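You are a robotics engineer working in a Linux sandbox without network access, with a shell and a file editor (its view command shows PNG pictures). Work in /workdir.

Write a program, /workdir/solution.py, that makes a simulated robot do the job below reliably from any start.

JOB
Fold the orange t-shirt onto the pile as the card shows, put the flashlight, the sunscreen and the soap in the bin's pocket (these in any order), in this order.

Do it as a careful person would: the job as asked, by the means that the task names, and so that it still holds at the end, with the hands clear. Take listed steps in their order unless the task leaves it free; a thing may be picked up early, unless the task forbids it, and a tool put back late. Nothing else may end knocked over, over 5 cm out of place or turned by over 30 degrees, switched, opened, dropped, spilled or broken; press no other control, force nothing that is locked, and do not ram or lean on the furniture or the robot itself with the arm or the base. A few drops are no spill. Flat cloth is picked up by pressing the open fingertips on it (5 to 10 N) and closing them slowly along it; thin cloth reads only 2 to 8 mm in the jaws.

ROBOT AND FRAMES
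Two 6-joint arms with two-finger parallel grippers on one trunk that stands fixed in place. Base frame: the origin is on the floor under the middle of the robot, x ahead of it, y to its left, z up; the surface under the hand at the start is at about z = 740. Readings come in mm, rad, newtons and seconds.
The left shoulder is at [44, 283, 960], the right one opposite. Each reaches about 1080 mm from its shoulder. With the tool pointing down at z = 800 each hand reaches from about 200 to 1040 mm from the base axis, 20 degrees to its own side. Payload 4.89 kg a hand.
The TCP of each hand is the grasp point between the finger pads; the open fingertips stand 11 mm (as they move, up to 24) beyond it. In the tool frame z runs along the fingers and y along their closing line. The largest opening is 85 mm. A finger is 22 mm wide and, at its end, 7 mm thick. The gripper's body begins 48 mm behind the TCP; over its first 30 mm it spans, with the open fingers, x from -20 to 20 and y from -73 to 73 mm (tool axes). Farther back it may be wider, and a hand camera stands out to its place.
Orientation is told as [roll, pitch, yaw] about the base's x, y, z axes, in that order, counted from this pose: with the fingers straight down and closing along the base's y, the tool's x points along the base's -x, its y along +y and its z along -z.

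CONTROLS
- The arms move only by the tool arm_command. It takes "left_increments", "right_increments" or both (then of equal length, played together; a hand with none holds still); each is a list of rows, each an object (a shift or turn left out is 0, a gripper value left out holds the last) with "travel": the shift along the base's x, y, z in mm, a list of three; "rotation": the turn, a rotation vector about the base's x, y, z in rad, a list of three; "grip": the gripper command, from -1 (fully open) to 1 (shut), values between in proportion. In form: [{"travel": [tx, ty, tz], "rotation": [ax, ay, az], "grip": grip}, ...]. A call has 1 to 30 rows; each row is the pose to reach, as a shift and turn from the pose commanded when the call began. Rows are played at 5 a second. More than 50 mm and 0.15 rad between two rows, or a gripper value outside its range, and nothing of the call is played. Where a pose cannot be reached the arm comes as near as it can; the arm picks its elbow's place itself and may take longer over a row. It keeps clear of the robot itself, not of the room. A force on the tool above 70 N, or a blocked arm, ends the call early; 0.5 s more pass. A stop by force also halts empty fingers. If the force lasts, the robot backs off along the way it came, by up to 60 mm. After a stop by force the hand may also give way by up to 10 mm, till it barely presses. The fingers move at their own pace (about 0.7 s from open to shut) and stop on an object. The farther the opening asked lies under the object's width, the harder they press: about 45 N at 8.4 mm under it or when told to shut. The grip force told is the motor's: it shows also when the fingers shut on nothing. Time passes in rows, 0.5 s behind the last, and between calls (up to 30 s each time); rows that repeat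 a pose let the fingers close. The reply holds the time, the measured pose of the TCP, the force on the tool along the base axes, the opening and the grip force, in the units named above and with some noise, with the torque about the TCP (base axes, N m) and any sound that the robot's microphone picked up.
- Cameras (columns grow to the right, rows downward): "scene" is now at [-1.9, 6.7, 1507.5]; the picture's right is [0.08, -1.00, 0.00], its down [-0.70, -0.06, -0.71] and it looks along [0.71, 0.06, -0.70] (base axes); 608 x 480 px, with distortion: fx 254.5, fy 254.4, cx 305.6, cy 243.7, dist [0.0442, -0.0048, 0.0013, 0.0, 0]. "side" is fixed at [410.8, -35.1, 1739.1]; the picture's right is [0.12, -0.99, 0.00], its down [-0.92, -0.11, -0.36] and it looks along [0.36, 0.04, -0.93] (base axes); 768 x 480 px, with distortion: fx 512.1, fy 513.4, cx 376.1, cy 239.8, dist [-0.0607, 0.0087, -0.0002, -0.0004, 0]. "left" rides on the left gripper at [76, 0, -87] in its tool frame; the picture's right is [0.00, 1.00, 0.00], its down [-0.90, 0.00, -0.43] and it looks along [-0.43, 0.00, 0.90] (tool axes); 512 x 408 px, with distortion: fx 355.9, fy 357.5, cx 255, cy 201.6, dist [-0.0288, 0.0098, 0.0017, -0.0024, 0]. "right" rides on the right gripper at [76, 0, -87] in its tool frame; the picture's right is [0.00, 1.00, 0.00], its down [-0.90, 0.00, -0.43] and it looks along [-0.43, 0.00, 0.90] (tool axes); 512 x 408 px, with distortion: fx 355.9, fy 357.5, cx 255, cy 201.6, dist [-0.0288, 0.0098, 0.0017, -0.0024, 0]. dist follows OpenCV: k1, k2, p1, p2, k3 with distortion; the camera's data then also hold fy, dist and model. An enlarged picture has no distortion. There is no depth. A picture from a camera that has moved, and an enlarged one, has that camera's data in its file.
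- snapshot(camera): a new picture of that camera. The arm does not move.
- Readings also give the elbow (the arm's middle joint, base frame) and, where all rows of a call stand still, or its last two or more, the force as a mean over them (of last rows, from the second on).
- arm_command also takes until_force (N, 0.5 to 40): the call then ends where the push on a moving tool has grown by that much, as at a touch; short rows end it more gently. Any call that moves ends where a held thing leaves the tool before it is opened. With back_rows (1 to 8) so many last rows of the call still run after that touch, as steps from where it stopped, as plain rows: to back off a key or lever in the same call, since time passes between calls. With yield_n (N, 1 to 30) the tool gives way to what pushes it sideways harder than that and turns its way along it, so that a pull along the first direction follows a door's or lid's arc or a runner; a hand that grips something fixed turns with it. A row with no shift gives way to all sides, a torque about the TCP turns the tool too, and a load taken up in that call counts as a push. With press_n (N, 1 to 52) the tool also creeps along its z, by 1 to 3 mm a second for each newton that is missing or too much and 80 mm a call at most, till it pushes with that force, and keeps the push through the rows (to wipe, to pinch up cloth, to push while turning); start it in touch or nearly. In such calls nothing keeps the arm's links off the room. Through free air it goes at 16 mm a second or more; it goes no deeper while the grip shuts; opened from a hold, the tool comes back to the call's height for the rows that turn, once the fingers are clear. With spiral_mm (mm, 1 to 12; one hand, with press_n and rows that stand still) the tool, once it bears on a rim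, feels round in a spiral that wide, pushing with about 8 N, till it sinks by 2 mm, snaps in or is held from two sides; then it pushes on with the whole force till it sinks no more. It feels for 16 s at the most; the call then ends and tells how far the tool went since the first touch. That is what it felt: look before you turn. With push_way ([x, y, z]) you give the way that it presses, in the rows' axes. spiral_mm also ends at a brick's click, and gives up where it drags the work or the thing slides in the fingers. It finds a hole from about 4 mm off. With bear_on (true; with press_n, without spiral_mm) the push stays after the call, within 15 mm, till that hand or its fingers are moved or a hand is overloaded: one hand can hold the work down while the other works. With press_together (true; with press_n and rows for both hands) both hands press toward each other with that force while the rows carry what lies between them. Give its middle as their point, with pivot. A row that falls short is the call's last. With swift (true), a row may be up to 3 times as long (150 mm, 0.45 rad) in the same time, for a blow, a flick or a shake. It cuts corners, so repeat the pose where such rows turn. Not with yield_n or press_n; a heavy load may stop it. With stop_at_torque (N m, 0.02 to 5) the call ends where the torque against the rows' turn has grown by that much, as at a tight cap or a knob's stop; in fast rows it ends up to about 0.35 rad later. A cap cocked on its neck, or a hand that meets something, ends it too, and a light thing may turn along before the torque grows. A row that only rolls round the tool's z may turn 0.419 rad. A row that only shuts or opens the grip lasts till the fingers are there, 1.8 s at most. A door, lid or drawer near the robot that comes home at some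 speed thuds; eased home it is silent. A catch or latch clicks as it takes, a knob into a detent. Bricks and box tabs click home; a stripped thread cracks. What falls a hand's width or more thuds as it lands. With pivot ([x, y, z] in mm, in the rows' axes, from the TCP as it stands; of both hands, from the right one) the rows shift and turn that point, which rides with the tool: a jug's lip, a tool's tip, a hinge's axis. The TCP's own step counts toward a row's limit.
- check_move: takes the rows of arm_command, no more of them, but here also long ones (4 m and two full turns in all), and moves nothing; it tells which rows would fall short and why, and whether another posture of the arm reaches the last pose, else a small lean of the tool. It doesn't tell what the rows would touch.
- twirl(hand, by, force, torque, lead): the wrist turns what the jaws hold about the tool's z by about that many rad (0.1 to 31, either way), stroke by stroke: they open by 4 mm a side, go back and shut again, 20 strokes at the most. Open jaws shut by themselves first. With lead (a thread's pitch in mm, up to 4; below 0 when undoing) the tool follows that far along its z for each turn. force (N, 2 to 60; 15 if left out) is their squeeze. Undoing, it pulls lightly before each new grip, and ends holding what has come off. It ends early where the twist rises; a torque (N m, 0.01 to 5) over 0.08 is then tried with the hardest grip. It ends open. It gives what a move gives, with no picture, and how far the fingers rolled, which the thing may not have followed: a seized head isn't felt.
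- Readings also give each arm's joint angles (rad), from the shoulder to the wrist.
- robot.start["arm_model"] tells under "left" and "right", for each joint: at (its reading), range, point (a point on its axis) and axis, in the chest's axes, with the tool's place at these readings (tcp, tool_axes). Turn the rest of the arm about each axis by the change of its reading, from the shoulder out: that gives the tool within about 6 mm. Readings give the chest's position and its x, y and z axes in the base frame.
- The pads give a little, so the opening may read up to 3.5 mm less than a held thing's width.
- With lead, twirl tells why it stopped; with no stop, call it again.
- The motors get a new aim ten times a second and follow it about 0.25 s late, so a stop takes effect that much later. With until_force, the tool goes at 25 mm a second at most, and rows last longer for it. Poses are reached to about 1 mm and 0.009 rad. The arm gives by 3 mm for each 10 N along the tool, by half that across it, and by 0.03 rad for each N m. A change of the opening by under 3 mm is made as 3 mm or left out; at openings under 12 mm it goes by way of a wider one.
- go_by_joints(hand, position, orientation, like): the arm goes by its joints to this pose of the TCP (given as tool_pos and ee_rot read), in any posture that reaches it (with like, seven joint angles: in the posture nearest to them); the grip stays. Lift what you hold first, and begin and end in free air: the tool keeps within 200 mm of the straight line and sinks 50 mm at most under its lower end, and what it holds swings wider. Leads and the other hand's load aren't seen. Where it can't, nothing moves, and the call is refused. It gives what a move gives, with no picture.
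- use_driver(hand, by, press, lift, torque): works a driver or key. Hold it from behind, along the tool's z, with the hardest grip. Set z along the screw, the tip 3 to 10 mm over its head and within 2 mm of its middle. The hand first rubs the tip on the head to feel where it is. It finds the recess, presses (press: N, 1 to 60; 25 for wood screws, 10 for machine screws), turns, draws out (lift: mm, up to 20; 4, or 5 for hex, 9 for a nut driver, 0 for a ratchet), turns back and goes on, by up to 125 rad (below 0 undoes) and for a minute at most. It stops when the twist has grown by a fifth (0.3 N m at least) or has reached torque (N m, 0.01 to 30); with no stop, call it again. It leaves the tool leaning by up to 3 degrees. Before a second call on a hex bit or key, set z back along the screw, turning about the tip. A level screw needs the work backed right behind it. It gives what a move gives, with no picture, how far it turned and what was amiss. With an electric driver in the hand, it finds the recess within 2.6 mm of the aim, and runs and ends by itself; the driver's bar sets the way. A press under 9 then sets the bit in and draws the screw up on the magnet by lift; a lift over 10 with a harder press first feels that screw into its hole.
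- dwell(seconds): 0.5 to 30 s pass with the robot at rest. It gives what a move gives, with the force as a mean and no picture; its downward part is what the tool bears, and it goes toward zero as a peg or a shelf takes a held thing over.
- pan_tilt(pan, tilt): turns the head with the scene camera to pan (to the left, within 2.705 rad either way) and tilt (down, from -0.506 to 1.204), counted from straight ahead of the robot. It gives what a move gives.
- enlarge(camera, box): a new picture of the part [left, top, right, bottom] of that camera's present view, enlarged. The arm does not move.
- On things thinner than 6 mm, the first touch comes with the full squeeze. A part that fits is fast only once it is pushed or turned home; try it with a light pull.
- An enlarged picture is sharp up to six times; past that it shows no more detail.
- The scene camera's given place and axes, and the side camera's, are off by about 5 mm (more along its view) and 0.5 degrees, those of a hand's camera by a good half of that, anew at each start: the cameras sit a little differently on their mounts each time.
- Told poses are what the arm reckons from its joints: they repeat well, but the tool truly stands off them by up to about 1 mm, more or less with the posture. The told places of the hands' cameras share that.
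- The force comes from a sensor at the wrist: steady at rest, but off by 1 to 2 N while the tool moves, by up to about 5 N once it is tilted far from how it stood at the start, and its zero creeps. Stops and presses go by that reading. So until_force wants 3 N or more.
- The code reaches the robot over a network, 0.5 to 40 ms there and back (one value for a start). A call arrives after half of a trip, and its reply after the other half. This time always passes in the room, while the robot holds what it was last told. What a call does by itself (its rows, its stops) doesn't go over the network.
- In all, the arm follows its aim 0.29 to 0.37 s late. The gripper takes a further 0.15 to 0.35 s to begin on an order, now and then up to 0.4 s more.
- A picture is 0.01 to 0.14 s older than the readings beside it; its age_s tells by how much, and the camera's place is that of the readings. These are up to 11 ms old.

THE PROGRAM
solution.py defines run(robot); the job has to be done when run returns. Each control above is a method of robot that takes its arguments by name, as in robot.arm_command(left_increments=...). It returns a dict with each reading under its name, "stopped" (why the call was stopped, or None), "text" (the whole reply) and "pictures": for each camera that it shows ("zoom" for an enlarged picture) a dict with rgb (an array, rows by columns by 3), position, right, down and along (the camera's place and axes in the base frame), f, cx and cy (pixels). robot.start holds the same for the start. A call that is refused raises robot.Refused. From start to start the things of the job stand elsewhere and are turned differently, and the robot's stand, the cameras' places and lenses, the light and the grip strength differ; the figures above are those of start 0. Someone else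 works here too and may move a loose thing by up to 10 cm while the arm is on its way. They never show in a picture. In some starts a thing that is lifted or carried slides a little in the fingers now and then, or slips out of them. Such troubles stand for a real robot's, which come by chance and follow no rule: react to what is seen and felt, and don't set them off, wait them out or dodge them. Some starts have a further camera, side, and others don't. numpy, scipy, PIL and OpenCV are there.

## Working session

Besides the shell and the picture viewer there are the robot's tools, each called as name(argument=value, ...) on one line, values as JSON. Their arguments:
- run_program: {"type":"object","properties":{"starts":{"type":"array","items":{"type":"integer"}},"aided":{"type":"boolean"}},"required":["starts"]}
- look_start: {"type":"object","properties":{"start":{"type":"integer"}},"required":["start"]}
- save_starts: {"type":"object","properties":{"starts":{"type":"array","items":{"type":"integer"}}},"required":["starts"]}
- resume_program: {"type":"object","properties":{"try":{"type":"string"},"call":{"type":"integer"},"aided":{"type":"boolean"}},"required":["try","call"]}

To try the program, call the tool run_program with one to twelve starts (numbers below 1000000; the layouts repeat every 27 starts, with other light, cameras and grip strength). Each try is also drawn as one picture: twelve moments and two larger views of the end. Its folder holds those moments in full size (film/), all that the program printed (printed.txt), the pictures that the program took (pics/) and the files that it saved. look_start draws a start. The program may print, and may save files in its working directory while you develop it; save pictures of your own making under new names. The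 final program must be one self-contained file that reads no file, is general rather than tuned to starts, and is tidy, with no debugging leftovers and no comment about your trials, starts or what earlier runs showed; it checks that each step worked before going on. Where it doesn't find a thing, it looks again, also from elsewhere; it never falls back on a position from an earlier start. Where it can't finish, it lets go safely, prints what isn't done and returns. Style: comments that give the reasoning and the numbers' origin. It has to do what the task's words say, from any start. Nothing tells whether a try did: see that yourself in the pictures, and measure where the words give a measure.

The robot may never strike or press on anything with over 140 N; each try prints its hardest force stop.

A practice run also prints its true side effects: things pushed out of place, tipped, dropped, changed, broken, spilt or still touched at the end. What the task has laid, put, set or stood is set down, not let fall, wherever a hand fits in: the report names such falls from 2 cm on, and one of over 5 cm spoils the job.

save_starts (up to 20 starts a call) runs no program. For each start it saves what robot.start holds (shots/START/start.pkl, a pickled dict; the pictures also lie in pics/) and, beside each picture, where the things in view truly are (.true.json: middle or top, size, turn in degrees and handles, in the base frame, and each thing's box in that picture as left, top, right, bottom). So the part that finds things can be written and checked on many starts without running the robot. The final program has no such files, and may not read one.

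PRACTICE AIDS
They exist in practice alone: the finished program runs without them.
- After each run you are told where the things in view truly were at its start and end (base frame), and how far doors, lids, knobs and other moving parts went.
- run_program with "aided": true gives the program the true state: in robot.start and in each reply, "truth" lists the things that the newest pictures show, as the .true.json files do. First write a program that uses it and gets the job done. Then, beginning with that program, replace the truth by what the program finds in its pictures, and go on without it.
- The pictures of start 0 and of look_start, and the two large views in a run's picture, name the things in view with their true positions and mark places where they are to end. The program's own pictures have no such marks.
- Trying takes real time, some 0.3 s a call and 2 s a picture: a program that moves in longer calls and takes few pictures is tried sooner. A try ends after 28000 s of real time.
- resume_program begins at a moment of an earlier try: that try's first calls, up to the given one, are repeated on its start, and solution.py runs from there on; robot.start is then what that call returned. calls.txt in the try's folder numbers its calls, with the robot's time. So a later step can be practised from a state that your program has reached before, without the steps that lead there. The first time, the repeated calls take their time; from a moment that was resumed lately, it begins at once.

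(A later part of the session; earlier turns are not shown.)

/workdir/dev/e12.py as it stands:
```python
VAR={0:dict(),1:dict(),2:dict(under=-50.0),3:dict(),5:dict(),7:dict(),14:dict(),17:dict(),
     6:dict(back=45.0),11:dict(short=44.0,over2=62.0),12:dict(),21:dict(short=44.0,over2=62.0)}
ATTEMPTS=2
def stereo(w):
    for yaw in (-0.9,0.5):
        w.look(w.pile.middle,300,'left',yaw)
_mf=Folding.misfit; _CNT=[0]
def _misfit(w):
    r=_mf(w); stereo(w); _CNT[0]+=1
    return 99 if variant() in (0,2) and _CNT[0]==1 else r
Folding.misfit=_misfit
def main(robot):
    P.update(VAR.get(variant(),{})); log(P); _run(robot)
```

```bash
cd /workdir/dev; wc -l p*.py hooks.py e12.py mock.py; cat p1_base.py
```

```text
  406 p1_base.py
  276 p2_vision.py
  260 p3_work.py
  405 p4_shirt.py
  176 p5_items.py
   20 p6_run.py
   78 hooks.py
   13 e12.py
   60 mock.py
 1694 total
import itertools

import numpy as np
import cv2
from scipy import ndimage, optimize
from scipy.spatial.transform import Rotation

HANDS = ("left", "right")
OTHER = {"left": "right", "right": "left"}
SIDE = {"left": 1.0, "right": -1.0}


class Trouble(Exception):
    """A step did not work out; the caller may try it anew."""


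def vec(*v):
    return np.array(v, float)


def unit(v):
    v = np.asarray(v, float)
    return v / max(np.linalg.norm(v), 1e-9)


def heading(a):
    return vec(np.cos(a), np.sin(a))


def angle(v):
    return float(np.arctan2(v[1], v[0]))


def perp(v):
    return vec(-v[1], v[0])


def wrap(a, period=2 * np.pi):
    return (a + period / 2) % period - period / 2


def dist(a, b):
    return float(np.linalg.norm(np.asarray(a, float) - b))


def turn2(a):
    return np.array([[np.cos(a), -np.sin(a)], [np.sin(a), np.cos(a)]])


def turn3(a):
    return Rotation.from_rotvec([0, 0, a]).as_matrix()


# ----------------------------------------------------------------------------------------------
# Arms. All places are in the table's frame: x from its front edge inward, y to the left, z up
# from its top.
# ----------------------------------------------------------------------------------------------

TOOL_DOWN = np.diag([-1.0, 1.0, -1.0])
TIP = 24.0                        # the shut fingertips stand this far beyond the TCP
FAST, BRISK = 600.0, 400.0        # mm/s for an empty hand, and for one that carries the shirt
CAMERA = vec(76, 0, -87)          # the hand camera, in the tool's frame


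def tip_length(opening):
    """The fingertips swing on 57 mm links: 24 mm beyond the TCP when shut, 11 mm when open."""
    return TIP - 57.0 + np.sqrt(57.0 ** 2 - (opening / 2 - 6.0) ** 2)


class Pose:
    """Where the shut fingertips are, the yaw of the hand, and its lean: a level vector towards
    where the fingers point, as long as their angle from the vertical. At yaw 0 the jaws close
    along y and the camera is on the -x side."""

    def __init__(self, at, yaw=0.0, lean=(0.0, 0.0)):
        self.at, self.yaw, self.lean = np.array(at, float), float(yaw), np.array(lean, float)

    @property
    def axes(self):
        return Rotation.from_rotvec([self.lean[1], -self.lean[0], 0]).as_matrix() @ turn3(self.yaw) @ TOOL_DOWN

    @property
    def tcp(self):
        return self.at - TIP * self.axes[:, 2]

    def hull(self, opening):
        """Points on the fingers, which thicken from 7 mm at the tip to the body's 73 mm from the
        middle when open, on the wrist behind them, and on the camera."""
        tip = tip_length(opening)
        fingers = [(x, side * (opening / 2 + out), z) for x in (-12, 12) for side in (-1, 1)
                   for out, z in ((0, tip), (8, tip), (12, tip - 22), (22, tip - 40), (31, -48))]
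        wrist = [(*(42 * heading(a)), -78) for a in np.arange(8) * np.pi / 4]
        camera = [(x, y, z) for x in (55, 80, 105) for y in (-25, 0, 25) for z in (-110, -65)]
        return self.tcp + np.array(fingers + wrist + camera) @ self.axes.T

    def moved(self, dx=0.0, dy=0.0, dz=0.0):
        return Pose(self.at + (dx, dy, dz), self.yaw, self.lean)

    def to(self, xy=None, z=None):
        return Pose([*(self.at[:2] if xy is None else xy[:2]), self.at[2] if z is None else z], self.yaw, self.lean)

    def towards(self, other, s):
        return Pose(self.at + s * (other.at - self.at), self.yaw + s * (other.yaw - self.yaw),
                    self.lean + s * (other.lean - self.lean))

    @staticmethod
    def of(tcp, axes, near_yaw):
        z = axes[:, 2]
        lean = unit(z[:2]) * np.arccos(np.clip(-z[2], -1, 1))
        upright = Rotation.from_rotvec([-lean[1], lean[0], 0]).as_matrix() @ axes @ TOOL_DOWN
        return Pose(tcp + TIP * z, near_yaw + wrap(angle(upright[:, 0]) - near_yaw), lean)


class Arms:
    """Moves the hands along lists of poses and knows what they can reach."""

    # From robot.start["arm_model"]: upper arm plus forearm 817 mm, the wrist 134 mm to the inner
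    # side and 100 mm on, the TCP 242 mm from the wrist, the wrist's first joint within 4.76 rad
    # and its last within 3.05 rad. The limits here keep a margin.
    UPPER, FOREARM, OFFSET, WRIST, TOOL = 425.0, 392.0, 134.0, 100.0, 242.0
    STRETCH, BEND, ROLL = 803.0, 4.68, 2.9
    TRUNK = 200.0         # a low forearm has to end this far ahead of the arm's foot to clear the trunk
    HOUSING = 70.0        # radius of the wrist's housings, with 10 mm to spare
    # The table as a flight of steps, each given by its upper front left corner: its top, the bin
    # with the pile, and the things to the right of the bin.
    STEPS = ((0, 2000, 0), (0, 0, 46), (20, -290, 96))

    def __init__(self, robot):
        self.robot = robot
        self.reply = robot.start
        self.origin, self.yaw = vec(0, 0, 740), 0.0
        self.wall = np.inf
        self.aim = {}
        self.set_frame(self.origin, 0.0)

    def set_frame(self, origin, yaw):
        self.origin, self.yaw, self.turn = np.array(origin, float), yaw, turn3(yaw)
        chest = np.array(self.robot.start["chest position"])
        self.foot = {h: self.from_base(chest + self.robot.start["arm_model"][h]["point"][0]) for h in HANDS}
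        self.ahead = self.turn.T @ vec(1, 0, 0)
        for hand in HANDS:
            self.aim[hand] = self.measured(hand)

    def from_base(self, p):
        return self.turn.T @ (np.asarray(p, float) - self.origin)

    def to_base(self, p):
        return self.turn @ np.asarray(p, float) + self.origin

    def measured(self, hand):
        axes = self.turn.T @ Rotation.from_euler("xyz", self.reply[hand + "_ee_rot"]).as_matrix() @ TOOL_DOWN
        tcp = self.from_base(self.reply[hand + "_tool_pos"])
        return Pose.of(tcp, axes, self.arm_plane(hand, tcp - self.TOOL * axes[:, 2]))

    def force(self, hand):
        return self.turn.T @ np.array(self.reply[hand + "_force"])

    def opening(self, hand):
        return self.reply[hand + "_grip_width"]

    def arm_plane(self, hand, wrist):
        """The heading of the upright plane in which the arm bends."""
        x, y = np.moveaxis(wrist[..., :2] - self.foot[hand][:2], -1, 0)
        return np.arctan2(y, x) + SIDE[hand] * np.arcsin(np.minimum(1.0, self.OFFSET / np.hypot(x, y)))

    def reaches(self, hand, at, yaw, lean):
        """Whether the arm reaches these poses, with its forearm clear of the trunk, of the wall on
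        the left and of what stands on the table. The arguments may be arrays of poses."""
        lean = np.asarray(lean, float)
        tilt = np.linalg.norm(lean, axis=-1, keepdims=True)
        along = np.concatenate([lean * np.sinc(tilt / np.pi), -np.cos(tilt)], -1)
        wrist = at - (self.TOOL + TIP) * along
        plane = self.arm_plane(hand, wrist)
        across = np.stack([-np.sin(plane), np.cos(plane), 0 * plane], -1)
        link = np.cross(along, across)
        square = np.linalg.norm(link, axis=-1)      # near 0 the wrist's first and last axes line up
        link = link / square[..., None]
        end = wrist - self.WRIST * link + SIDE[hand] * self.OFFSET * across
        arm = end - self.foot[hand]
        span = np.linalg.norm(arm, axis=-1)
        out = np.stack([np.cos(plane), np.sin(plane), 0 * plane], -1)
        forearm = np.arctan2((arm * out).sum(-1), arm[..., 2]) + np.arccos(np.clip(
            (self.FOREARM ** 2 + span ** 2 - self.UPPER ** 2) / (2 * self.FOREARM * span), -1, 1))
        bend = forearm + np.arctan2((along * out).sum(-1), -along[..., 2])
        # The link, set upright again with the hand, points where the last joint reads 0.
        zero = link[..., :2] + link[..., 2:] * along[..., :2] / (1 - along[..., 2:])
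        roll = yaw - plane - wrap(np.arctan2(zero[..., 1], zero[..., 0]) - plane)
        good = ((span > 230) & (span < self.STRETCH) & (np.abs(roll) < self.ROLL) & (square > 0.45) & (bend < self.BEND)
                & ((arm @ self.ahead > self.TRUNK) | (arm[..., 2] > 60))
                & (np.maximum(end[..., 1], wrist[..., 1]) + self.HOUSING + 15 < self.wall))
        forearm = np.sin(forearm)[..., None] * out + np.cos(forearm)[..., None] * vec(0, 0, 1)
        for back, radius in ((0, self.HOUSING), (120, 55), (240, 55)):
            for corner in self.STEPS:
                good &= np.linalg.norm(np.maximum((end - back * forearm - corner) * (-1, 1, 1), 0), axis=-1) > radius
        return good

    def balls(self, hand, pose):
        """The arm as a chain of balls: their middles and radii, with the room that the robot's own
        check leaves between its arms."""
        along, foot = pose.axes[:, 2], self.foot[hand]
        wrist = pose.tcp - self.TOOL * along
        across = vec(*perp(heading(self.arm_plane(hand, wrist))), 0)
        inner = -SIDE[hand] * self.OFFSET * across
        bend = wrist - self.WRIST * unit(np.cross(along, across))
        end = bend - inner
        span = dist(end, foot)
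        part = (self.UPPER ** 2 - self.FOREARM ** 2 + span ** 2) / (2 * span)
        elbow = foot + part * unit(end - foot) + np.sqrt(max(self.UPPER ** 2 - part ** 2, 0)) * np.cross(unit(end - foot), across)
        links = ((foot + inner, elbow + inner, 85), (elbow + inner, elbow, 85), (elbow, end, 68), (end, bend, 62),
                 (bend, wrist, 62), (wrist, pose.tcp - 60 * along, 60), (pose.tcp - 60 * along, pose.at, 30),
                 (pose.tcp - 87 * along, pose.tcp + pose.axes @ CAMERA, 40))
        return (np.concatenate([np.linspace(a, b, 9) for a, b, _ in links]), np.repeat([r for _, _, r in links], 9))

    def room(self, hand, pose, other=None):
        """The gap between this arm and the other one, which stands where it is unless told."""
        (a, ra), (b, rb) = self.balls(hand, pose), self.balls(OTHER[hand], other or self.aim[OTHER[hand]])
        return (np.linalg.norm(a[:, None] - b, axis=-1) - ra[:, None] - rb).min()

    def leaning(self, hand, at, yaw, most=1.2, least=0.0):
        """The pose at this place that leans least, or None if there is none."""
        at = np.asarray(at, float)
        out = angle(at - self.foot[hand]) + vec(0, 0.4, -0.4, 0.8, -0.8, 1.2, -1.2)
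        leans = (np.arange(least, most + 0.01, 0.04)[:, None, None] * heading(out).T).reshape(-1, 2)
        good = self.reaches(hand, at, yaw, leans)
        return Pose(at, yaw, leans[np.argmax(good)]) if good.any() else None

    def nearest(self, hand, at, yaw, most=1.2, least=0.0):
        """As leaning, but a place out of reach is drawn in towards the arm."""
        at = np.array(at, float)
        for _ in range(40):
            pose = self.leaning(hand, at, yaw, most, least)
            if pose:
                return pose
            at[:2] += 12 * unit(self.foot[hand][:2] - at[:2])
        raise Trouble("the %s arm cannot reach %s" % (hand, at.round()))

    def poses(self, places, yaws, leans, level=False):
        """Poses at these places and yaws, for one hand or both, that the arms reach without meeting,
        leaning as nearly as they can as asked; None if there are none. With level, a hand adds
        lean only about the line between its fingertips."""
        grid = np.arange(-1.4, 1.41, 0.1)
        free = np.stack(np.meshgrid(grid, grid), -1).reshape(-1, 2)
        options = []
        for hand, place in places.items():
            tried = leans[hand] + (np.arange(-0.85, 0.86, 0.05)[:, None] * heading(yaws[hand]) if level else free)
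            tried = tried[(np.linalg.norm(tried, axis=1) < (0.9 if level else 1.45))
                          & self.reaches(hand, place, yaws[hand], tried)]
            cost = np.sum((tried - leans[hand]) ** 2, axis=1)
            options.append([(cost[k], Pose(place, yaws[hand], tried[k])) for k in np.argsort(cost)[:40]])
        for choice in sorted(itertools.product(*options), key=lambda choice: sum(cost for cost, _ in choice))[:400]:
            poses = {hand: pose for hand, (_, pose) in zip(places, choice)}
            # Hands that come down on the table need room on the way there too.
            if len(poses) == 1 or all(self.room("left", poses["left"].moved(dz=a), poses["right"].moved(dz=b)) > 8
                                      for a, b in ((0, 0), (70, 0), (0, 70))[:3 if level else 1]):
                return poses
        return None

    def call(self, name, **args):
        try:
            reply = getattr(self.robot, name)(**args)
        except self.robot.Refused as refusal:
            raise Trouble("%s was refused: %s" % (name, refusal))
        if "left_tool_pos" in reply:
            self.reply = reply
        return reply

    def play(self, rows, **options):
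        """rows: hand -> list of (pose, opening or None), one for each fifth of a second."""
        for first in range(0, len(next(iter(rows.values()))), 30):
            args = {}
            for hand, steps in rows.items():
                start, out = self.aim[hand], []
                for pose, opening in steps[first:first + 30]:
                    row = {"travel": (self.turn @ (pose.tcp - start.tcp)).tolist(),
                           "rotation": (self.turn @ Rotation.from_matrix(pose.axes @ start.axes.T).as_rotvec()).tolist()}
                    if opening is not None:
                        row["grip"] = float(np.clip(1 - opening / 42.5, -1, 1))
                    out.append(row)
                args[hand + "_increments"] = out
            stopped = self.call("arm_command", **args, **options)["stopped"]
            # Rows count from the commanded pose, which is not told: carry it along, and take the
            # reading instead after a stop, a shortfall, or for a hand at rest and free.
            for hand in HANDS:
                now = self.measured(hand)
                if hand in rows:
                    self.aim[hand] = rows[hand][first:first + 30][-1][0]
                    if stopped or dist(now.at, self.aim[hand].at) > 25:
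                        self.aim[hand] = now
                elif np.linalg.norm(self.force(hand)) < 2:
                    self.aim[hand] = now
            if stopped:
                return stopped
        return None

    def rows(self, paths, speed):
        """The rows for these paths, and whether they have to be swift."""
        last = {h: self.aim[h] for h in paths}
        rows = {h: [] for h in paths}
        swift = False
        for k in range(max(len(p) for p in paths.values())):
            goal, count = {}, 1
            for hand, path in paths.items():
                point = path[min(k, len(path) - 1)]
                pose, opening, pace = (*point, speed)[:3] if isinstance(point, tuple) else (point, None, speed)
                goal[hand] = pose, opening
                spin = np.hypot(pose.yaw - last[hand].yaw, dist(pose.lean, last[hand].lean))
                # A plain row may go 50 mm and 0.15 rad, a swift one three times that.
                count = max(count, int(np.ceil((dist(pose.at, last[hand].at) + 12 * spin) / (pace / 5))),
                            int(np.ceil(spin / (0.13 if pace <= 225 else min(0.4, pace / 1500)))))
                swift = swift or pace > 225
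            for hand, (pose, opening) in goal.items():
                rows[hand] += [(last[hand].towards(pose, (i + 1) / count), opening) for i in range(count)]
                last[hand] = pose
        return rows, swift

    def move(self, paths, speed=225.0, **options):
        """paths: hand -> waypoints, each a pose or (pose, opening[, speed]); the waypoints of two
        hands are passed together. Speeds are in mm/s. Returns why it was stopped, if it was."""
        rows, swift = self.rows(paths, speed)
        return self.play(rows, **options, **({"swift": True} if swift else {}))

    def travel(self, paths):
        """Moves empty hands fast: together, or one after the other where the arms would meet."""
        def gap(stages):
            now, least = dict(self.aim), 0.0
            for stage in stages:
                for row in zip(*self.rows(stage, FAST)[0].values()):
                    now.update((hand, pose) for hand, (pose, _) in zip(stage, row))
                    least = min(least, self.room("left", now["left"], now["right"]))
            return least

        plans = [[paths]] + [[{h: paths[h]} for h in order if h in paths] for order in (HANDS, HANDS[::-1])]
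        for stage in max(plans, key=gap):
            stopped = self.move(stage, FAST)
            if stopped:
                raise Trouble("a move was stopped: %s" % stopped)

    def go(self, hand, *path, **options):
        return self.move({hand: path}, **options)

    def picture(self, camera):
        return View(self.call("snapshot", camera=camera)["pictures"][camera], self)

    def close_up(self, target):
        """Turns the head to this place and enlarges the middle of its picture."""
        head = self.robot.start["pictures"]["scene"]
        x, y, z = self.to_base(target) - head["position"]
        self.call("pan_tilt", pan=angle((x, y)), tilt=float(np.arctan2(-z, np.hypot(x, y))))
        box = (head["cx"], head["cy"]) * 2 + head["f"] * vec(-0.3, -0.26, 0.3, 0.26)
        return View(self.call("enlarge", camera="scene", box=[int(v) for v in box])["pictures"]["zoom"], self)


class View:
    """A picture and its camera, in the table's frame."""

    def __init__(self, shot, arms):
        self.rgb = np.ascontiguousarray(shot["rgb"])
        self.position = arms.from_base(shot["position"])
        self.axes = np.array([arms.turn.T @ np.asarray(shot[k], float) for k in ("right", "down", "along")])
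        self.lens = np.array([[shot["f"], 0, shot["cx"]], [0, shot.get("fy") or shot["f"], shot["cy"]], [0, 0, 1]])
        self.dist = np.zeros(5) if shot.get("dist") is None else np.asarray(shot["dist"], float)

    def project(self, points):
        x, y, z = np.moveaxis((np.asarray(points, float) - self.position) @ self.axes.T, -1, 0)
        x, y = x / np.maximum(z, 1), y / np.maximum(z, 1)
        k1, k2, p1, p2, k3 = self.dist
        r2 = np.minimum(x * x + y * y, 3.0)
        gain = 1 + r2 * (k1 + r2 * (k2 + r2 * k3))
        x, y = x * gain + 2 * p1 * x * y + p2 * (r2 + 2 * x * x), y * gain + p1 * (r2 + 2 * y * y) + 2 * p2 * x * y
        return np.stack([x, y], -1) * self.lens[[0, 1], [0, 1]] + self.lens[:2, 2]

    def rays(self, pixels):
        flat = cv2.undistortPoints(np.asarray(pixels, float).reshape(-1, 1, 2), self.lens, self.dist)[:, 0]
        return np.column_stack([flat, np.ones(len(flat))]) @ self.axes

    def on_plane(self, pixels, z):
        rays = self.rays(pixels)
        return (self.position + rays * ((z - self.position[2]) / np.minimum(rays[:, 2:], -1e-3)))[:, :2]


class Plan:
    """A view redrawn as seen from straight above, for things at height z. Rows run along x and
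    columns along y."""

    def __init__(self, view, low, high, z=0.0, step=2.0):
        self.low, self.step = np.array(low, float), step
        x, y = np.meshgrid(np.arange(low[0], high[0], step), np.arange(low[1], high[1], step), indexing="ij")
        self.xy = np.stack([x, y], -1)
        self.pixels = view.project(np.stack([x, y, np.full_like(x, z)], -1)).astype(np.float32)
        self.rgb = self.sample(view.rgb)
        self.seen = self.sample(np.full(view.rgb.shape[:2], 255, np.uint8)) == 255

    def sample(self, image):
        return cv2.remap(image, self.pixels[..., 0], self.pixels[..., 1], cv2.INTER_LINEAR)

    def at(self, image, points, order=1):
        index = (np.asarray(points, float) - self.low) / self.step
        return ndimage.map_coordinates(image.astype(np.float32), np.moveaxis(index, -1, 0), order=order, mode="nearest")

    def outline(self, mask):
        """The outline of the mask's largest part, anticlockwise seen from above."""
        found = cv2.findContours(mask.astype(np.uint8), cv2.RETR_EXTERNAL, cv2.CHAIN_APPROX_NONE)[0]
        points = max(found, key=cv2.contourArea)[:, 0, ::-1] * self.step + self.low
        return points if cv2.contourArea(points.astype(np.float32), True) > 0 else points[::-1]
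```

```bash
cd /workdir/dev; cat p4_shirt.py
```

```text
# ----------------------------------------------------------------------------------------------
# The shirt
# ----------------------------------------------------------------------------------------------

HALF_FOLDED = 92.0                # the side folds lie this far from the shirt's middle
HOLD = 124.0                      # between two hands on the edge of the folded shirt
ATTEMPTS = 7
LANE = 130.0                      # y of the shirt's middle where both hands work on it, next to the bin
P = dict(pitch=0.3, dip=0.35, splay=0.75, sweep=25.0, over=45.0, over2=58.0, short=37.0, back=55.0, under=-58.0, shift=12.0, lane=122.0)


class Folding(Work):
    def hang(self, place, span, line=np.pi / 2, lean=0.0, inward=0.0):
        """Poses of two hands that hold corners of the shirt span apart along the heading line, the
        right one at this place or as near it as both arms reach. The cloth leaves each hand
        towards the other, turned by inward towards the far side."""
        arms = self.arms
        yaws = {"right": self.yaw_for("right", line - inward), "left": self.yaw_for("left", line - np.pi + inward)}
        for back in range(0, 300, 10):
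            right = vec(*place) - (back * np.sign(place[0]), 0, 0)
            places = {"right": right, "left": right + (*(span * heading(line)), 0)}
            poses = arms.poses(places, yaws, {h: lean * unit((places[h] - arms.foot[h])[:2]) for h in HANDS})
            if poses:
                return poses
        raise Trouble("the arms cannot hold the shirt there")

    def lifted(self):
        return {h: self.rise(h, self.arms.aim[h].at[2] + 90) for h in HANDS}

    def first_tip(self, cloth):
        """Where to take the shirt first. A point of the collar is best: the point farthest from it
        is then a corner of the hem. On a heap, the tip that sticks out most is the best guess."""
        frame, inside = cloth.body(np.arange(8) * np.pi / 4)
        if np.mean(np.abs(inside) < 15) > 0.6:
            # The left collar point of a shirt that lies face down brings the print towards the robot.
            score = -np.linalg.norm(cloth.outline - frame.place((LENGTH, -49 if cloth.print_shows else 49)), axis=1)
        else:
            score = (np.linalg.norm(cloth.outline - cloth.points.mean(0), axis=1)
                     - 0.3 * np.maximum(cloth.outline[:, 0] - 330, 0) - np.maximum(70 - self.bin.clearance(cloth.outline), 0))
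        return cloth.tip(score - 3 * np.maximum(25 - cloth.outline[:, 0], 0))

    def take_hem(self):
        """Gets a corner of the hem into each hand."""
        arms = self.arms
        tip, inward = self.first_tip(self.find_shirt())
        if self.pinch_pose("left", tip + 17 * inward, angle(inward), 40.0, 1.2) is None:
            self.fetch()
            tip, inward = self.first_tip(self.find_shirt())
        self.pinch_tip("left", tip, inward, above=30)

        # Hung from that tip, the shirt is 490 mm long. Its lowest point lands where the right hand
        # reaches well, and the rest is laid out from there in a line.
        land, way = vec(40, 40), unit(vec(0.45, 0.9))
        now, yaw = arms.aim["left"], self.yaw_for("left", angle(-way))
        path = [arms.nearest("left", (*(land + s * way), z), yaw, 0.9)
                for s, z in ((0, 490), (0, 490), (40, 450), (170, 330), (310, 200), (440, 60))]
        up = arms.nearest("left", (*(0.7 * now.at[:2] + 0.3 * land), 300), now.yaw)
        self.carry([{"left": pose} for pose in (up, *path)], BRISK)
        cloth = Cloth(self.look((130, 120), 430, "right", 0.6))
        self.pinch_tip("right", *cloth.tip(np.linalg.norm(cloth.outline - path[-1].at[:2], axis=1)))

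        # Now it hangs from its diagonal, with the hem's other corner lowest. Laid down away from
        # the robot, that corner comes to lie on top and nearest.
        span, line = dist(arms.aim["left"].at, arms.aim["right"].at) + 10, 1.35
        path = [self.hang((x, 40, z), span, line, lean) for x, z, lean in
                ((50, 290, 0.2), (50, 290, 0.2), (90, 220, 0.3), (170, 140, 0.5), (250, 70, 0.7))]
        self.carry([self.lifted(), *[self.hang((100, 20, 340), span)] * 3], BRISK)
        self.carry(path, 300)
        self.carry([{"left": arms.aim["left"].moved(dx=30, dz=-45)}], 225)
        self.let_go(["left"])
        cloth = Cloth(self.look((230, 320), 640))
        self.pinch_tip("left", *cloth.tip(cloth.outline @ heading(line + np.pi / 2 + 0.4)))

    def lay_out(self):
        """Lays the shirt, which both hands hold by the hem, flat on the table with the hem nearest."""
        arms = self.arms
        span = 255.0          # the hem, less the corners in the fingers and a little slack
        self.carry([self.lifted(), *[self.hang((100, 70, 470), span - 10, lean=0.3, inward=0.8)] * 4], BRISK)
        # The collar lands far off; the hands then sink and draw back, so that the cloth is pulled
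        # smooth as it settles. The hem ends up hanging over the table's edge.
        far = self.hang((320, 50, 430), span, 1.3, inward=0.8)
        x = far["right"].at[0]
        self.carry([far] * 5, 225)
        self.carry([self.hang((max(x - back, -110), y, z), span, line, inward=0.8) for back, y, z, line in
                    ((5, 52, 385, 1.3), (40, 60, 345, 1.33), (130, 85, 255, 1.42), (230, 100, 160, 1.5),
                     (320, 105, 80, 1.57), (390, 105, 15, 1.57))], 225)
        self.let_go(HANDS)
        # Towed by the collar, all of it comes on the table, whose edge combs the hem out.
        points = Cloth(self.look(FREE)).points
        collar = points[points[:, 0] > points[:, 0].max() - 45].mean(0)
        start = vec(points[:, 0].max() - 35, collar[1])
        if start[0] < 30:
            raise Trouble("the shirt has slid off the table")
        # It stays as near the right arm as the bin lets it: the sleeve and the fingers beside it need 270 mm.
        self.slide([Box(start), Box((LENGTH, max(245, 270 - self.bin.clearance((340, 0)))))], slack=0.0)

    def spread(self):
        """Spreads the shirt face down. Returns how it then looks, and its frame."""
        self.take_hem()
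        for _ in range(3):
            self.lay_out()
            cloth = Cloth(self.look(FREE))
            frame, inside = cloth.body([-0.3, 0.0, 0.3])
            if cloth.print_shows:
                raise Trouble("the shirt lies face up")
            # A corner that is turned in does no harm, as the sides are to be folded anyway.
            kept = np.abs(SEAMS[:, 1]) < HALF_FOLDED
            if np.mean(np.abs(inside) < 15) > 0.82 and np.mean(np.abs(inside[kept]) < 22) > 0.85:
                return cloth, frame
            if np.mean(np.abs(inside) < 30) < 0.6:
                break
            for hand in HANDS:
                self.pinch_tip(hand, *cloth.tip(cloth.outline @ heading(frame.yaw + SIDE[hand] * 0.75 * np.pi)))
        raise Trouble("the shirt does not lie flat")

    def plan_turn(self, moves, frame, skew):
        """moves: hand -> the places from and to which it is to turn the side of the cloth. The first
        of them pinches with a yaw that is off by skew, and comes square on the way. Returns the poses
        of the pinch and of the way from there, or None if the hands cannot do that."""
        arms = self.arms
        skews = dict(zip(moves, (skew, 0.0)))
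        poses = {h: self.pinch_pose(h, start, frame.yaw + skews[h], 30.0, 0.3) for h, (start, _) in moves.items()}
        if None in poses.values():
            return None
        plan = [arms.poses({h: pose.at for h, pose in poses.items()}, {h: pose.yaw for h, pose in poses.items()},
                           {h: pose.lean for h, pose in poses.items()}, True)]
        for step in zip(*[arc(dist(*move), 11.0) for move in moves.values()]):
            if plan[-1]:
                places = {h: vec(*(poses[h].at[:2] + s * (end - start)), z) for (h, (start, end)), (s, z) in zip(moves.items(), step)}
                plan.append(arms.poses(places, {h: poses[h].yaw - step[0][0] * skews[h] for h in moves},
                                       {h: pose.lean for h, pose in plan[-1].items()}))
        return plan if plan[-1] and max(np.linalg.norm(pose.lean) for pose in plan[-1].values()) < 0.9 else None

    def turn_in(self, moves, frame):
        """Turns the side of the cloth over at one or two points, each given as the places from and
        to. Returns False, without moving, if the hands cannot do that. At the hem's left corner the
        right hand reaches farther if it pinches along the corner's diagonal."""
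        ways = ([(("right", "left"), 0.0), (("left", "right"), 0.0), (("right", "left"), 0.55)] if len(moves) == 2
                else [(("left",), 0.0), (("right",), 0.0)])
        for hands, skew in ways:
            plan = self.plan_turn(dict(zip(hands, moves)), frame, skew)
            if plan:
                inward = unit(moves[0][1] - moves[0][0])
                self.pinch(plan[0], 30.0, inward)
                self.carry(plan[1:], 150)
                self.let_go(hands, 6 * inward)
                return True
        return False

    def fold_side(self, cloth, frame, side):
        """Turns in what lies beyond the fold's line on this side. Returns whether there was any."""
        def move(along, shift=0.0):
            out = cloth.edge(frame, vec(0, side), along) - 14
            return frame.place((along, side * out)), frame.place((along + shift, side * min(2 * HALF_FOLDED - out, out - 25)))

        stations = np.arange(16, 410, 8.0)
        out = np.array([cloth.edge(frame, vec(0, side), along) for along in stations]) - HALF_FOLDED
        sleeve = np.argmax(out - 0.8 * np.maximum(np.abs(stations - 305) - 10, 0))
        try:
            if out[0] > 30 and out[sleeve] > 30:
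                if not self.turn_in([move(stations[0]), move(stations[sleeve])], frame):
                    # With one hand, the hem's corner goes first and folds on a slant, 20 mm up the
                    # shirt, so that it does not drag the sleeve; the sleeve then straightens the fold.
                    self.turn_in([move(stations[0], P['shift'])], frame)
                    self.turn_in([move(stations[sleeve], 8)], frame)
            elif out.max() > 14:
                self.turn_in([move(stations[np.argmax(ndimage.uniform_filter1d(np.maximum(out, 0), 3))])], frame)
        except Trouble as trouble:
            print("folding a side:", trouble)
            self.let_go(list(self.bulk))
        return out.max() > 14

    def fold_in(self, cloth, frame, sides):
        """Folds these sides till nothing is left beyond their lines. Returns how the shirt then looks."""
        for _ in range(5):
            if not any(self.fold_side(cloth, frame, side) for side in sides):
                return cloth
            cloth = Cloth(self.look(frame.place((LENGTH / 2, 0))), 5)
        raise Trouble("the sides will not stay in")

    def shift(self, frame, goal, spots, right=HALF_BODY):
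        """Slides the flat shirt from one frame to another. Returns how it then looks, and its frame."""
        self.slide([frame, goal], spots)
        cloth = Cloth(self.look(goal.place((LENGTH / 2, HALF_BODY - right))), 5)
        frame, inside = cloth.body([goal.yaw], right)
        if np.mean(np.abs(inside) < 20) < 0.8:
            raise Trouble("the shirt has lost its shape")
        return cloth, frame

    def fold_sides(self, cloth, frame):
        """Folds the sides and sleeves in. Returns the strip that is left."""
        # The fingers need 30 mm between the right sleeve and the bin.
        room = self.bin.clearance(cloth.outline).min()
        if room < 24:
            cloth, frame = self.shift(frame, Box(frame.middle + (0, 42 - room), frame.yaw), [(260, 0)])
        self.fold_in(cloth, frame, [-1])
        # That makes room to slide the shirt towards the bin, where both hands reach its left side.
        cloth, frame = self.shift(frame, Box((22, P['lane'])), [(60, -55), (330, -20)], HALF_FOLDED)
        strip = Box.around(self.fold_in(cloth, frame, [1, -1]).outline, frame.yaw)
        if np.any(np.abs(strip.size - (LENGTH, PILE[1])) > (22, 20)):
            raise Trouble("with its sides in, the shirt measures %s" % strip.size.round())
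        return strip

    def overhang(self, box, over, turn, spot, height):
        """Slides the cloth, turning it by this much, till its near end juts out over the table's
        edge. Returns how it then looks, and its rectangle as if that end did not droop."""
        length = box.size[0]
        for _ in range(3):
            goal = Box((length / 2 - over, LANE + 15 * bool(turn)), box.yaw + turn - wrap(box.yaw + turn, np.pi))
            # While it turns, its corners need 150 mm all round.
            way = [Box((max(box.middle[0], 160), 165), goal.yaw)] if turn else []
            self.slide([box, *way, goal], [spot], height=height)
            cloth = Cloth(self.look(goal.middle, 340 + 0.55 * length), 8)
            box, turn = Box.around(cloth.outline), 0.0
            box = Box(box.place(((box.size[0] - length) / 2, 0)), box.yaw, (length, box.size[1]))
            if abs(length / 2 - box.middle[0] - over) < 10 and abs(box.yaw) < 0.1:
                return cloth, box
        raise Trouble("the shirt will not slide to the table's edge")

    def pair(self, place, z, way, pitch, dip=0.0, give=100):
        """Poses of both hands at the corners of an end of the folded shirt, which leaves them along
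        the heading way and falls by pitch. The fingers lie in the cloth's plane and point inward,
        which keeps the wrists apart and off the trunk. A place out of reach is drawn in by up to give."""
        along = vec(*(np.cos(pitch) * heading(way)), -np.sin(pitch))
        left = vec(*perp(heading(way)), 0)
        ideal = {}
        for hand in HANDS:
            out = SIDE[hand] * np.cos(dip) * left + np.sin(dip) * np.cross(along, left)
            fingers, closing = np.cos(P["splay"]) * along - np.sin(P["splay"]) * out, np.cross(out, along)
            ideal[hand] = Pose.of(vec(0, 0, 0), np.column_stack([np.cross(closing, fingers), closing, fingers]),
                                  way + SIDE[hand] * np.pi / 2)
        for back in range(0, give + 1, 6):
            poses = self.arms.poses({h: vec(place[0] - back, place[1], z) + SIDE[h] * HOLD / 2 * left for h in HANDS},
                                    {h: ideal[h].yaw for h in HANDS}, {h: ideal[h].lean for h in HANDS})
            if poses:
                return poses
        raise Trouble("the arms cannot hold the shirt at %s" % place.round())

    def bite(self, end, way):
        """Takes the overhanging end with both hands, one finger under it and one over it: unlike a
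        pinch, that gets all layers. way is the heading of the cloth. Returns how deep they hold."""
        # The corners of the lower fingers reach 8 mm beyond their tips, and keep 5 mm off the table.
        depth = -13 - end[0] - HOLD / 2 * abs(np.sin(way))

        def lower_tips(along, z, opening, pitch=P["pitch"]):
            place = end + along * heading(way)
            poses = self.pair(place + 0.22 * opening * heading(way), z + 0.4 * opening, way, pitch, P["dip"])
            for hand, pose in poses.items():
                tip = pose.axes @ (0, opening / 2 * SIDE[hand], tip_length(opening) - TIP)
                pose.at = vec(*(place + SIDE[hand] * HOLD / 2 * perp(heading(way))), z) - tip
            return poses

        # The lower fingers come down beyond the end, go under it and lift it level. The hands sink
        # as they shut, so that those fingers stay where they are.
        above = lower_tips(-18, 80, 85.0, 0.9)
        self.travel({h: [(self.rise(h), 85.0), above[h]] for h in HANDS})
        steps = [(lower_tips(along, z, opening), opening, speed) for along, z, opening, speed in
                 ((-22, P['under'], 85.0, 200), (depth - 4, P['under'], 85.0, 200), (depth - 2, -28, 72.0, 80), (depth - 1, -14, 56.0, 40),
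                  (depth, -4, 40.0, 25), (depth, 2, 24.0, 25))]
        if self.arms.move({h: [(poses[h], opening, speed) for poses, opening, speed in steps] for h in HANDS}):
            raise Trouble("the hands met something at the table's edge")
        self.arms.move({h: [(self.arms.aim[h], 0.0)] for h in HANDS})
        self.bulk = {h: way - self.arms.aim[h].yaw for h in HANDS}
        self.check_hold()
        return depth

    def lay_end(self, place, z, way):
        """Lets go of a bitten end. It stands up between the fingers, and the near ones tip it over."""
        arms = self.arms
        path = [self.pair(place + P["sweep"] * heading(way), z + dz, way, 1.8) for dz in (10, 50)]
        arms.move({h: [(arms.aim[h], 26.0), (path[0][h], 26.0, 120), path[1][h]] for h in HANDS})
        self.bulk = {}

    def fold_in_half(self, strip):
        """Folds the hem up to the shoulders. Returns the packet."""
        cloth, strip = self.overhang(strip, P["over"], 0.0, (-70, 0), 0.0)
        way, ahead, length = strip.yaw, heading(strip.yaw), strip.size[0]
        sides = [cloth.edge(strip, vec(0, side), P["over"] + 15 - length / 2) for side in (1, -1)]
        hem = strip.place((-length / 2, (sides[0] - sides[1]) / 2))
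        depth = self.bite(hem, way)
        hem += depth * ahead
        # The hem is to end 12 mm short of the collar's points; it slides on as it is let go.
        short = P["short"] + depth
        reach = length - short - depth

        # The right hand may not reach the shoulders; the strip is then drawn back as far as is needed.
        def within_reach(pull):
            place = hem + (reach + P["sweep"] + 10 - pull) * ahead + (0, 20 - HOLD / 2)
            return self.arms.leaning("right", (*place, 24), -np.pi / 2, 0.85)

        start = hem - next((pull for pull in range(0, 150, 10) if within_reach(pull)), 150) * ahead
        rising = [self.pair(start + s * reach * ahead, max(z, 50), way, 1.1) for s, z in arc(reach, 20.0)[1:4]]
        self.carry([self.pair(hem - 10 * ahead, 35, way, 0.8), self.pair(start + 15 * ahead, 50, way, 1.1), *rising], 200)

        # Any slack at one hand has turned the strip on the way. With the hem upright, both hand
        # cameras see where the collar has come to lie.
        frame = Box(start + reach / 2 * ahead, way)
        top = frame.place(np.mean([self.collar_end(self.arms.picture(h), frame) for h in HANDS], 0))
        way = angle(top - start)
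        goal = top - short * heading(way)
        self.carry([self.pair(frame.middle + (2 * s - 1) * (goal - frame.middle), z, way, 0.6 + 1.3 * s)
                    for s, z in arc(reach, 24.0)[4:]], 200)
        self.lay_end(goal, 24.0, way)
        packet = Box.around(Cloth(self.look(goal - 60 * ahead, 450), 10).outline, way)
        if np.any(np.abs(packet.size - PILE) > 22):
            raise Trouble("the folded shirt measures %s" % packet.size.round())
        return packet

    @staticmethod
    def collar_end(view, frame):
        """The middle of the strip's far end, in a frame on the line along which it is being folded.
        The upright half hides what lies within 90 mm of that line."""
        plan = Plan(view, frame.middle - 330, frame.middle + 330, 5.0)
        local = frame.local(plan.xy)
        mask = largest(opened(plan.sample(Tints(view.rgb).orange.astype(np.float32)) > 0.5) & (local[..., 0] > 90))
        if mask.sum() < 1000:
            raise Trouble("the collar is not in view")
        along, across = local[mask].T
        end = along.max()
        return end, np.percentile(across[(along < end - 35) & (along > end - 75)], (1, 99)).mean()

    def lay_on_pile(self, packet):
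        """Lays the packet on the pile, turned over. It is carried by its open end: hung from its
        fold, the sides would unroll."""
        outline = find_pile(self.look(self.pile.middle, 450))
        if outline is None:
            raise Trouble("the pile is not in view")
        self.pile = pile = Box(Box.around(outline).middle, Box.around(outline, self.bin.yaw).yaw, PILE)
        packet = self.overhang(packet, P["over2"], np.pi, (0, 0), 10.0)[1]
        length, way = packet.size[0], packet.yaw
        hanging = length - self.bite(packet.place((-length / 2, 0)), way)
        # Up round its fold, over to the pile's near edge, and down round the fold again.
        fold = packet.place((length / 2, 0))
        path = [self.pair(fold - hanging * np.cos(a) * heading(way), hanging * np.sin(a) + lift, way, a + 0.1)
                for a, lift in ((0.6, 10), (1.0, 15), (1.4, 85))]
        self.carry(path, 200)
        near, ahead = pile.place((-length / 2 - P["back"], 0)), heading(pile.yaw)
        # Centred on the pile, its fold lies this far back; 3 mm more are seen, as the fold is round.
        goal = (PILE[0] - length) / 2 + 3
        for _ in range(3):
            # It is laid short, with the fold hanging over the pile's edge, and then towed on, which
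            # also draws it flat. Only the head's camera sees the fold while the hands hold it.
            self.carry([self.pair(near + 12 * ahead, PILE_TOP + hanging + 45, pile.yaw, np.pi / 2)] * 3, 200)
            self.carry([self.pair(near + hanging * along * ahead, PILE_TOP + 24 + (hanging - 24) * up, pile.yaw, 1.5 + 0.4 * along)
                        for along, up in ((0.06, 1.02), (0.3, 0.85), (0.62, 0.62), (0.87, 0.3), (1, 0))], 150)
            end = near + hanging * ahead
            for _ in range(6):
                behind = fold_setback(self.arms.close_up((*pile.middle, PILE_TOP)), pile) - goal
                if behind > -4:
                    break
                # A fold that droops seems farther out than it is.
                end = end + min(-behind, 4 - 0.6 * behind) * ahead
                self.carry([self.pair(end, PILE_TOP + 24, pile.yaw, 1.9)] * 2, 60)
            if behind < 8:
                break
            near -= (behind + 12) * ahead
            self.carry([self.pair(near + 0.6 * hanging * ahead, PILE_TOP + 0.75 * hanging, pile.yaw, 1.7)], 150)
        else:
            raise Trouble("the shirt will not lie on the pile's edge")
        self.lay_end(end, PILE_TOP + 24, pile.yaw)

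    def misfit(self):
        """By how many mm the shirt on the pile misses the card's limits; below 0 if it keeps them."""
        cloth = Cloth(self.look(self.pile.middle, 450), PILE_TOP + 12)
        outline = self.pile.local(cloth.outline)
        out = np.array([-outline.min(0), outline.max(0)]) - PILE / 2
        # The fold and the sides are straight, so that their middles count too.
        middles = [cloth.edge(self.pile, way, 0.0) - half for way, half in
                   ((vec(-1, 0), PILE[0] / 2), (vec(0, 1), PILE[1] / 2), (vec(0, -1), PILE[1] / 2))]
        # With the collar on top and at the far end, the print lies 30 mm short of the middle.
        if not cloth.print_shows or dist(self.pile.local(cloth.print.mean(0)), (-30, 0)) > 35:
            return np.inf
        return max(out.max() - 10, -min(out.min(), *middles) - 17, np.abs(out.sum(0)).max() - 17)

    def fold_shirt(self):
        """Folds the shirt onto the pile, from the beginning again if a step fails or the result is not
        as the card asks. Returns by how many mm it misses that in the end."""
        folded = False
        for left in range(ATTEMPTS, 0, -1):
            try:
                if folded:
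                    self.fetch()
                folded = False
                strip = self.fold_sides(*self.spread())
                folded = True
                self.lay_on_pile(self.fold_in_half(strip))
                misfit = self.misfit()
                # A near miss is better than what a last attempt may leave.
                if misfit <= (0 if left > 2 else 5 if left > 1 else np.inf):
                    return misfit
                print("the shirt on the pile is not neat enough; folding it again")
            except Trouble as trouble:
                print("%s; starting again" % trouble)
                folded = folded and not self.bulk
                self.recover()
        return np.inf


def arc(length, end_height):
    """The path on which an edge is turned over onto a place length away: the part of the way, and
    the height. It is flatter than a half circle, so that the cloth under it is never pulled."""
    return [((1 - np.cos(a)) / 2, end_height * (1 - np.cos(a)) / 2 + 0.4 * length * np.sin(a))
            for a in np.linspace(0, np.pi, 9)[1:]]
```

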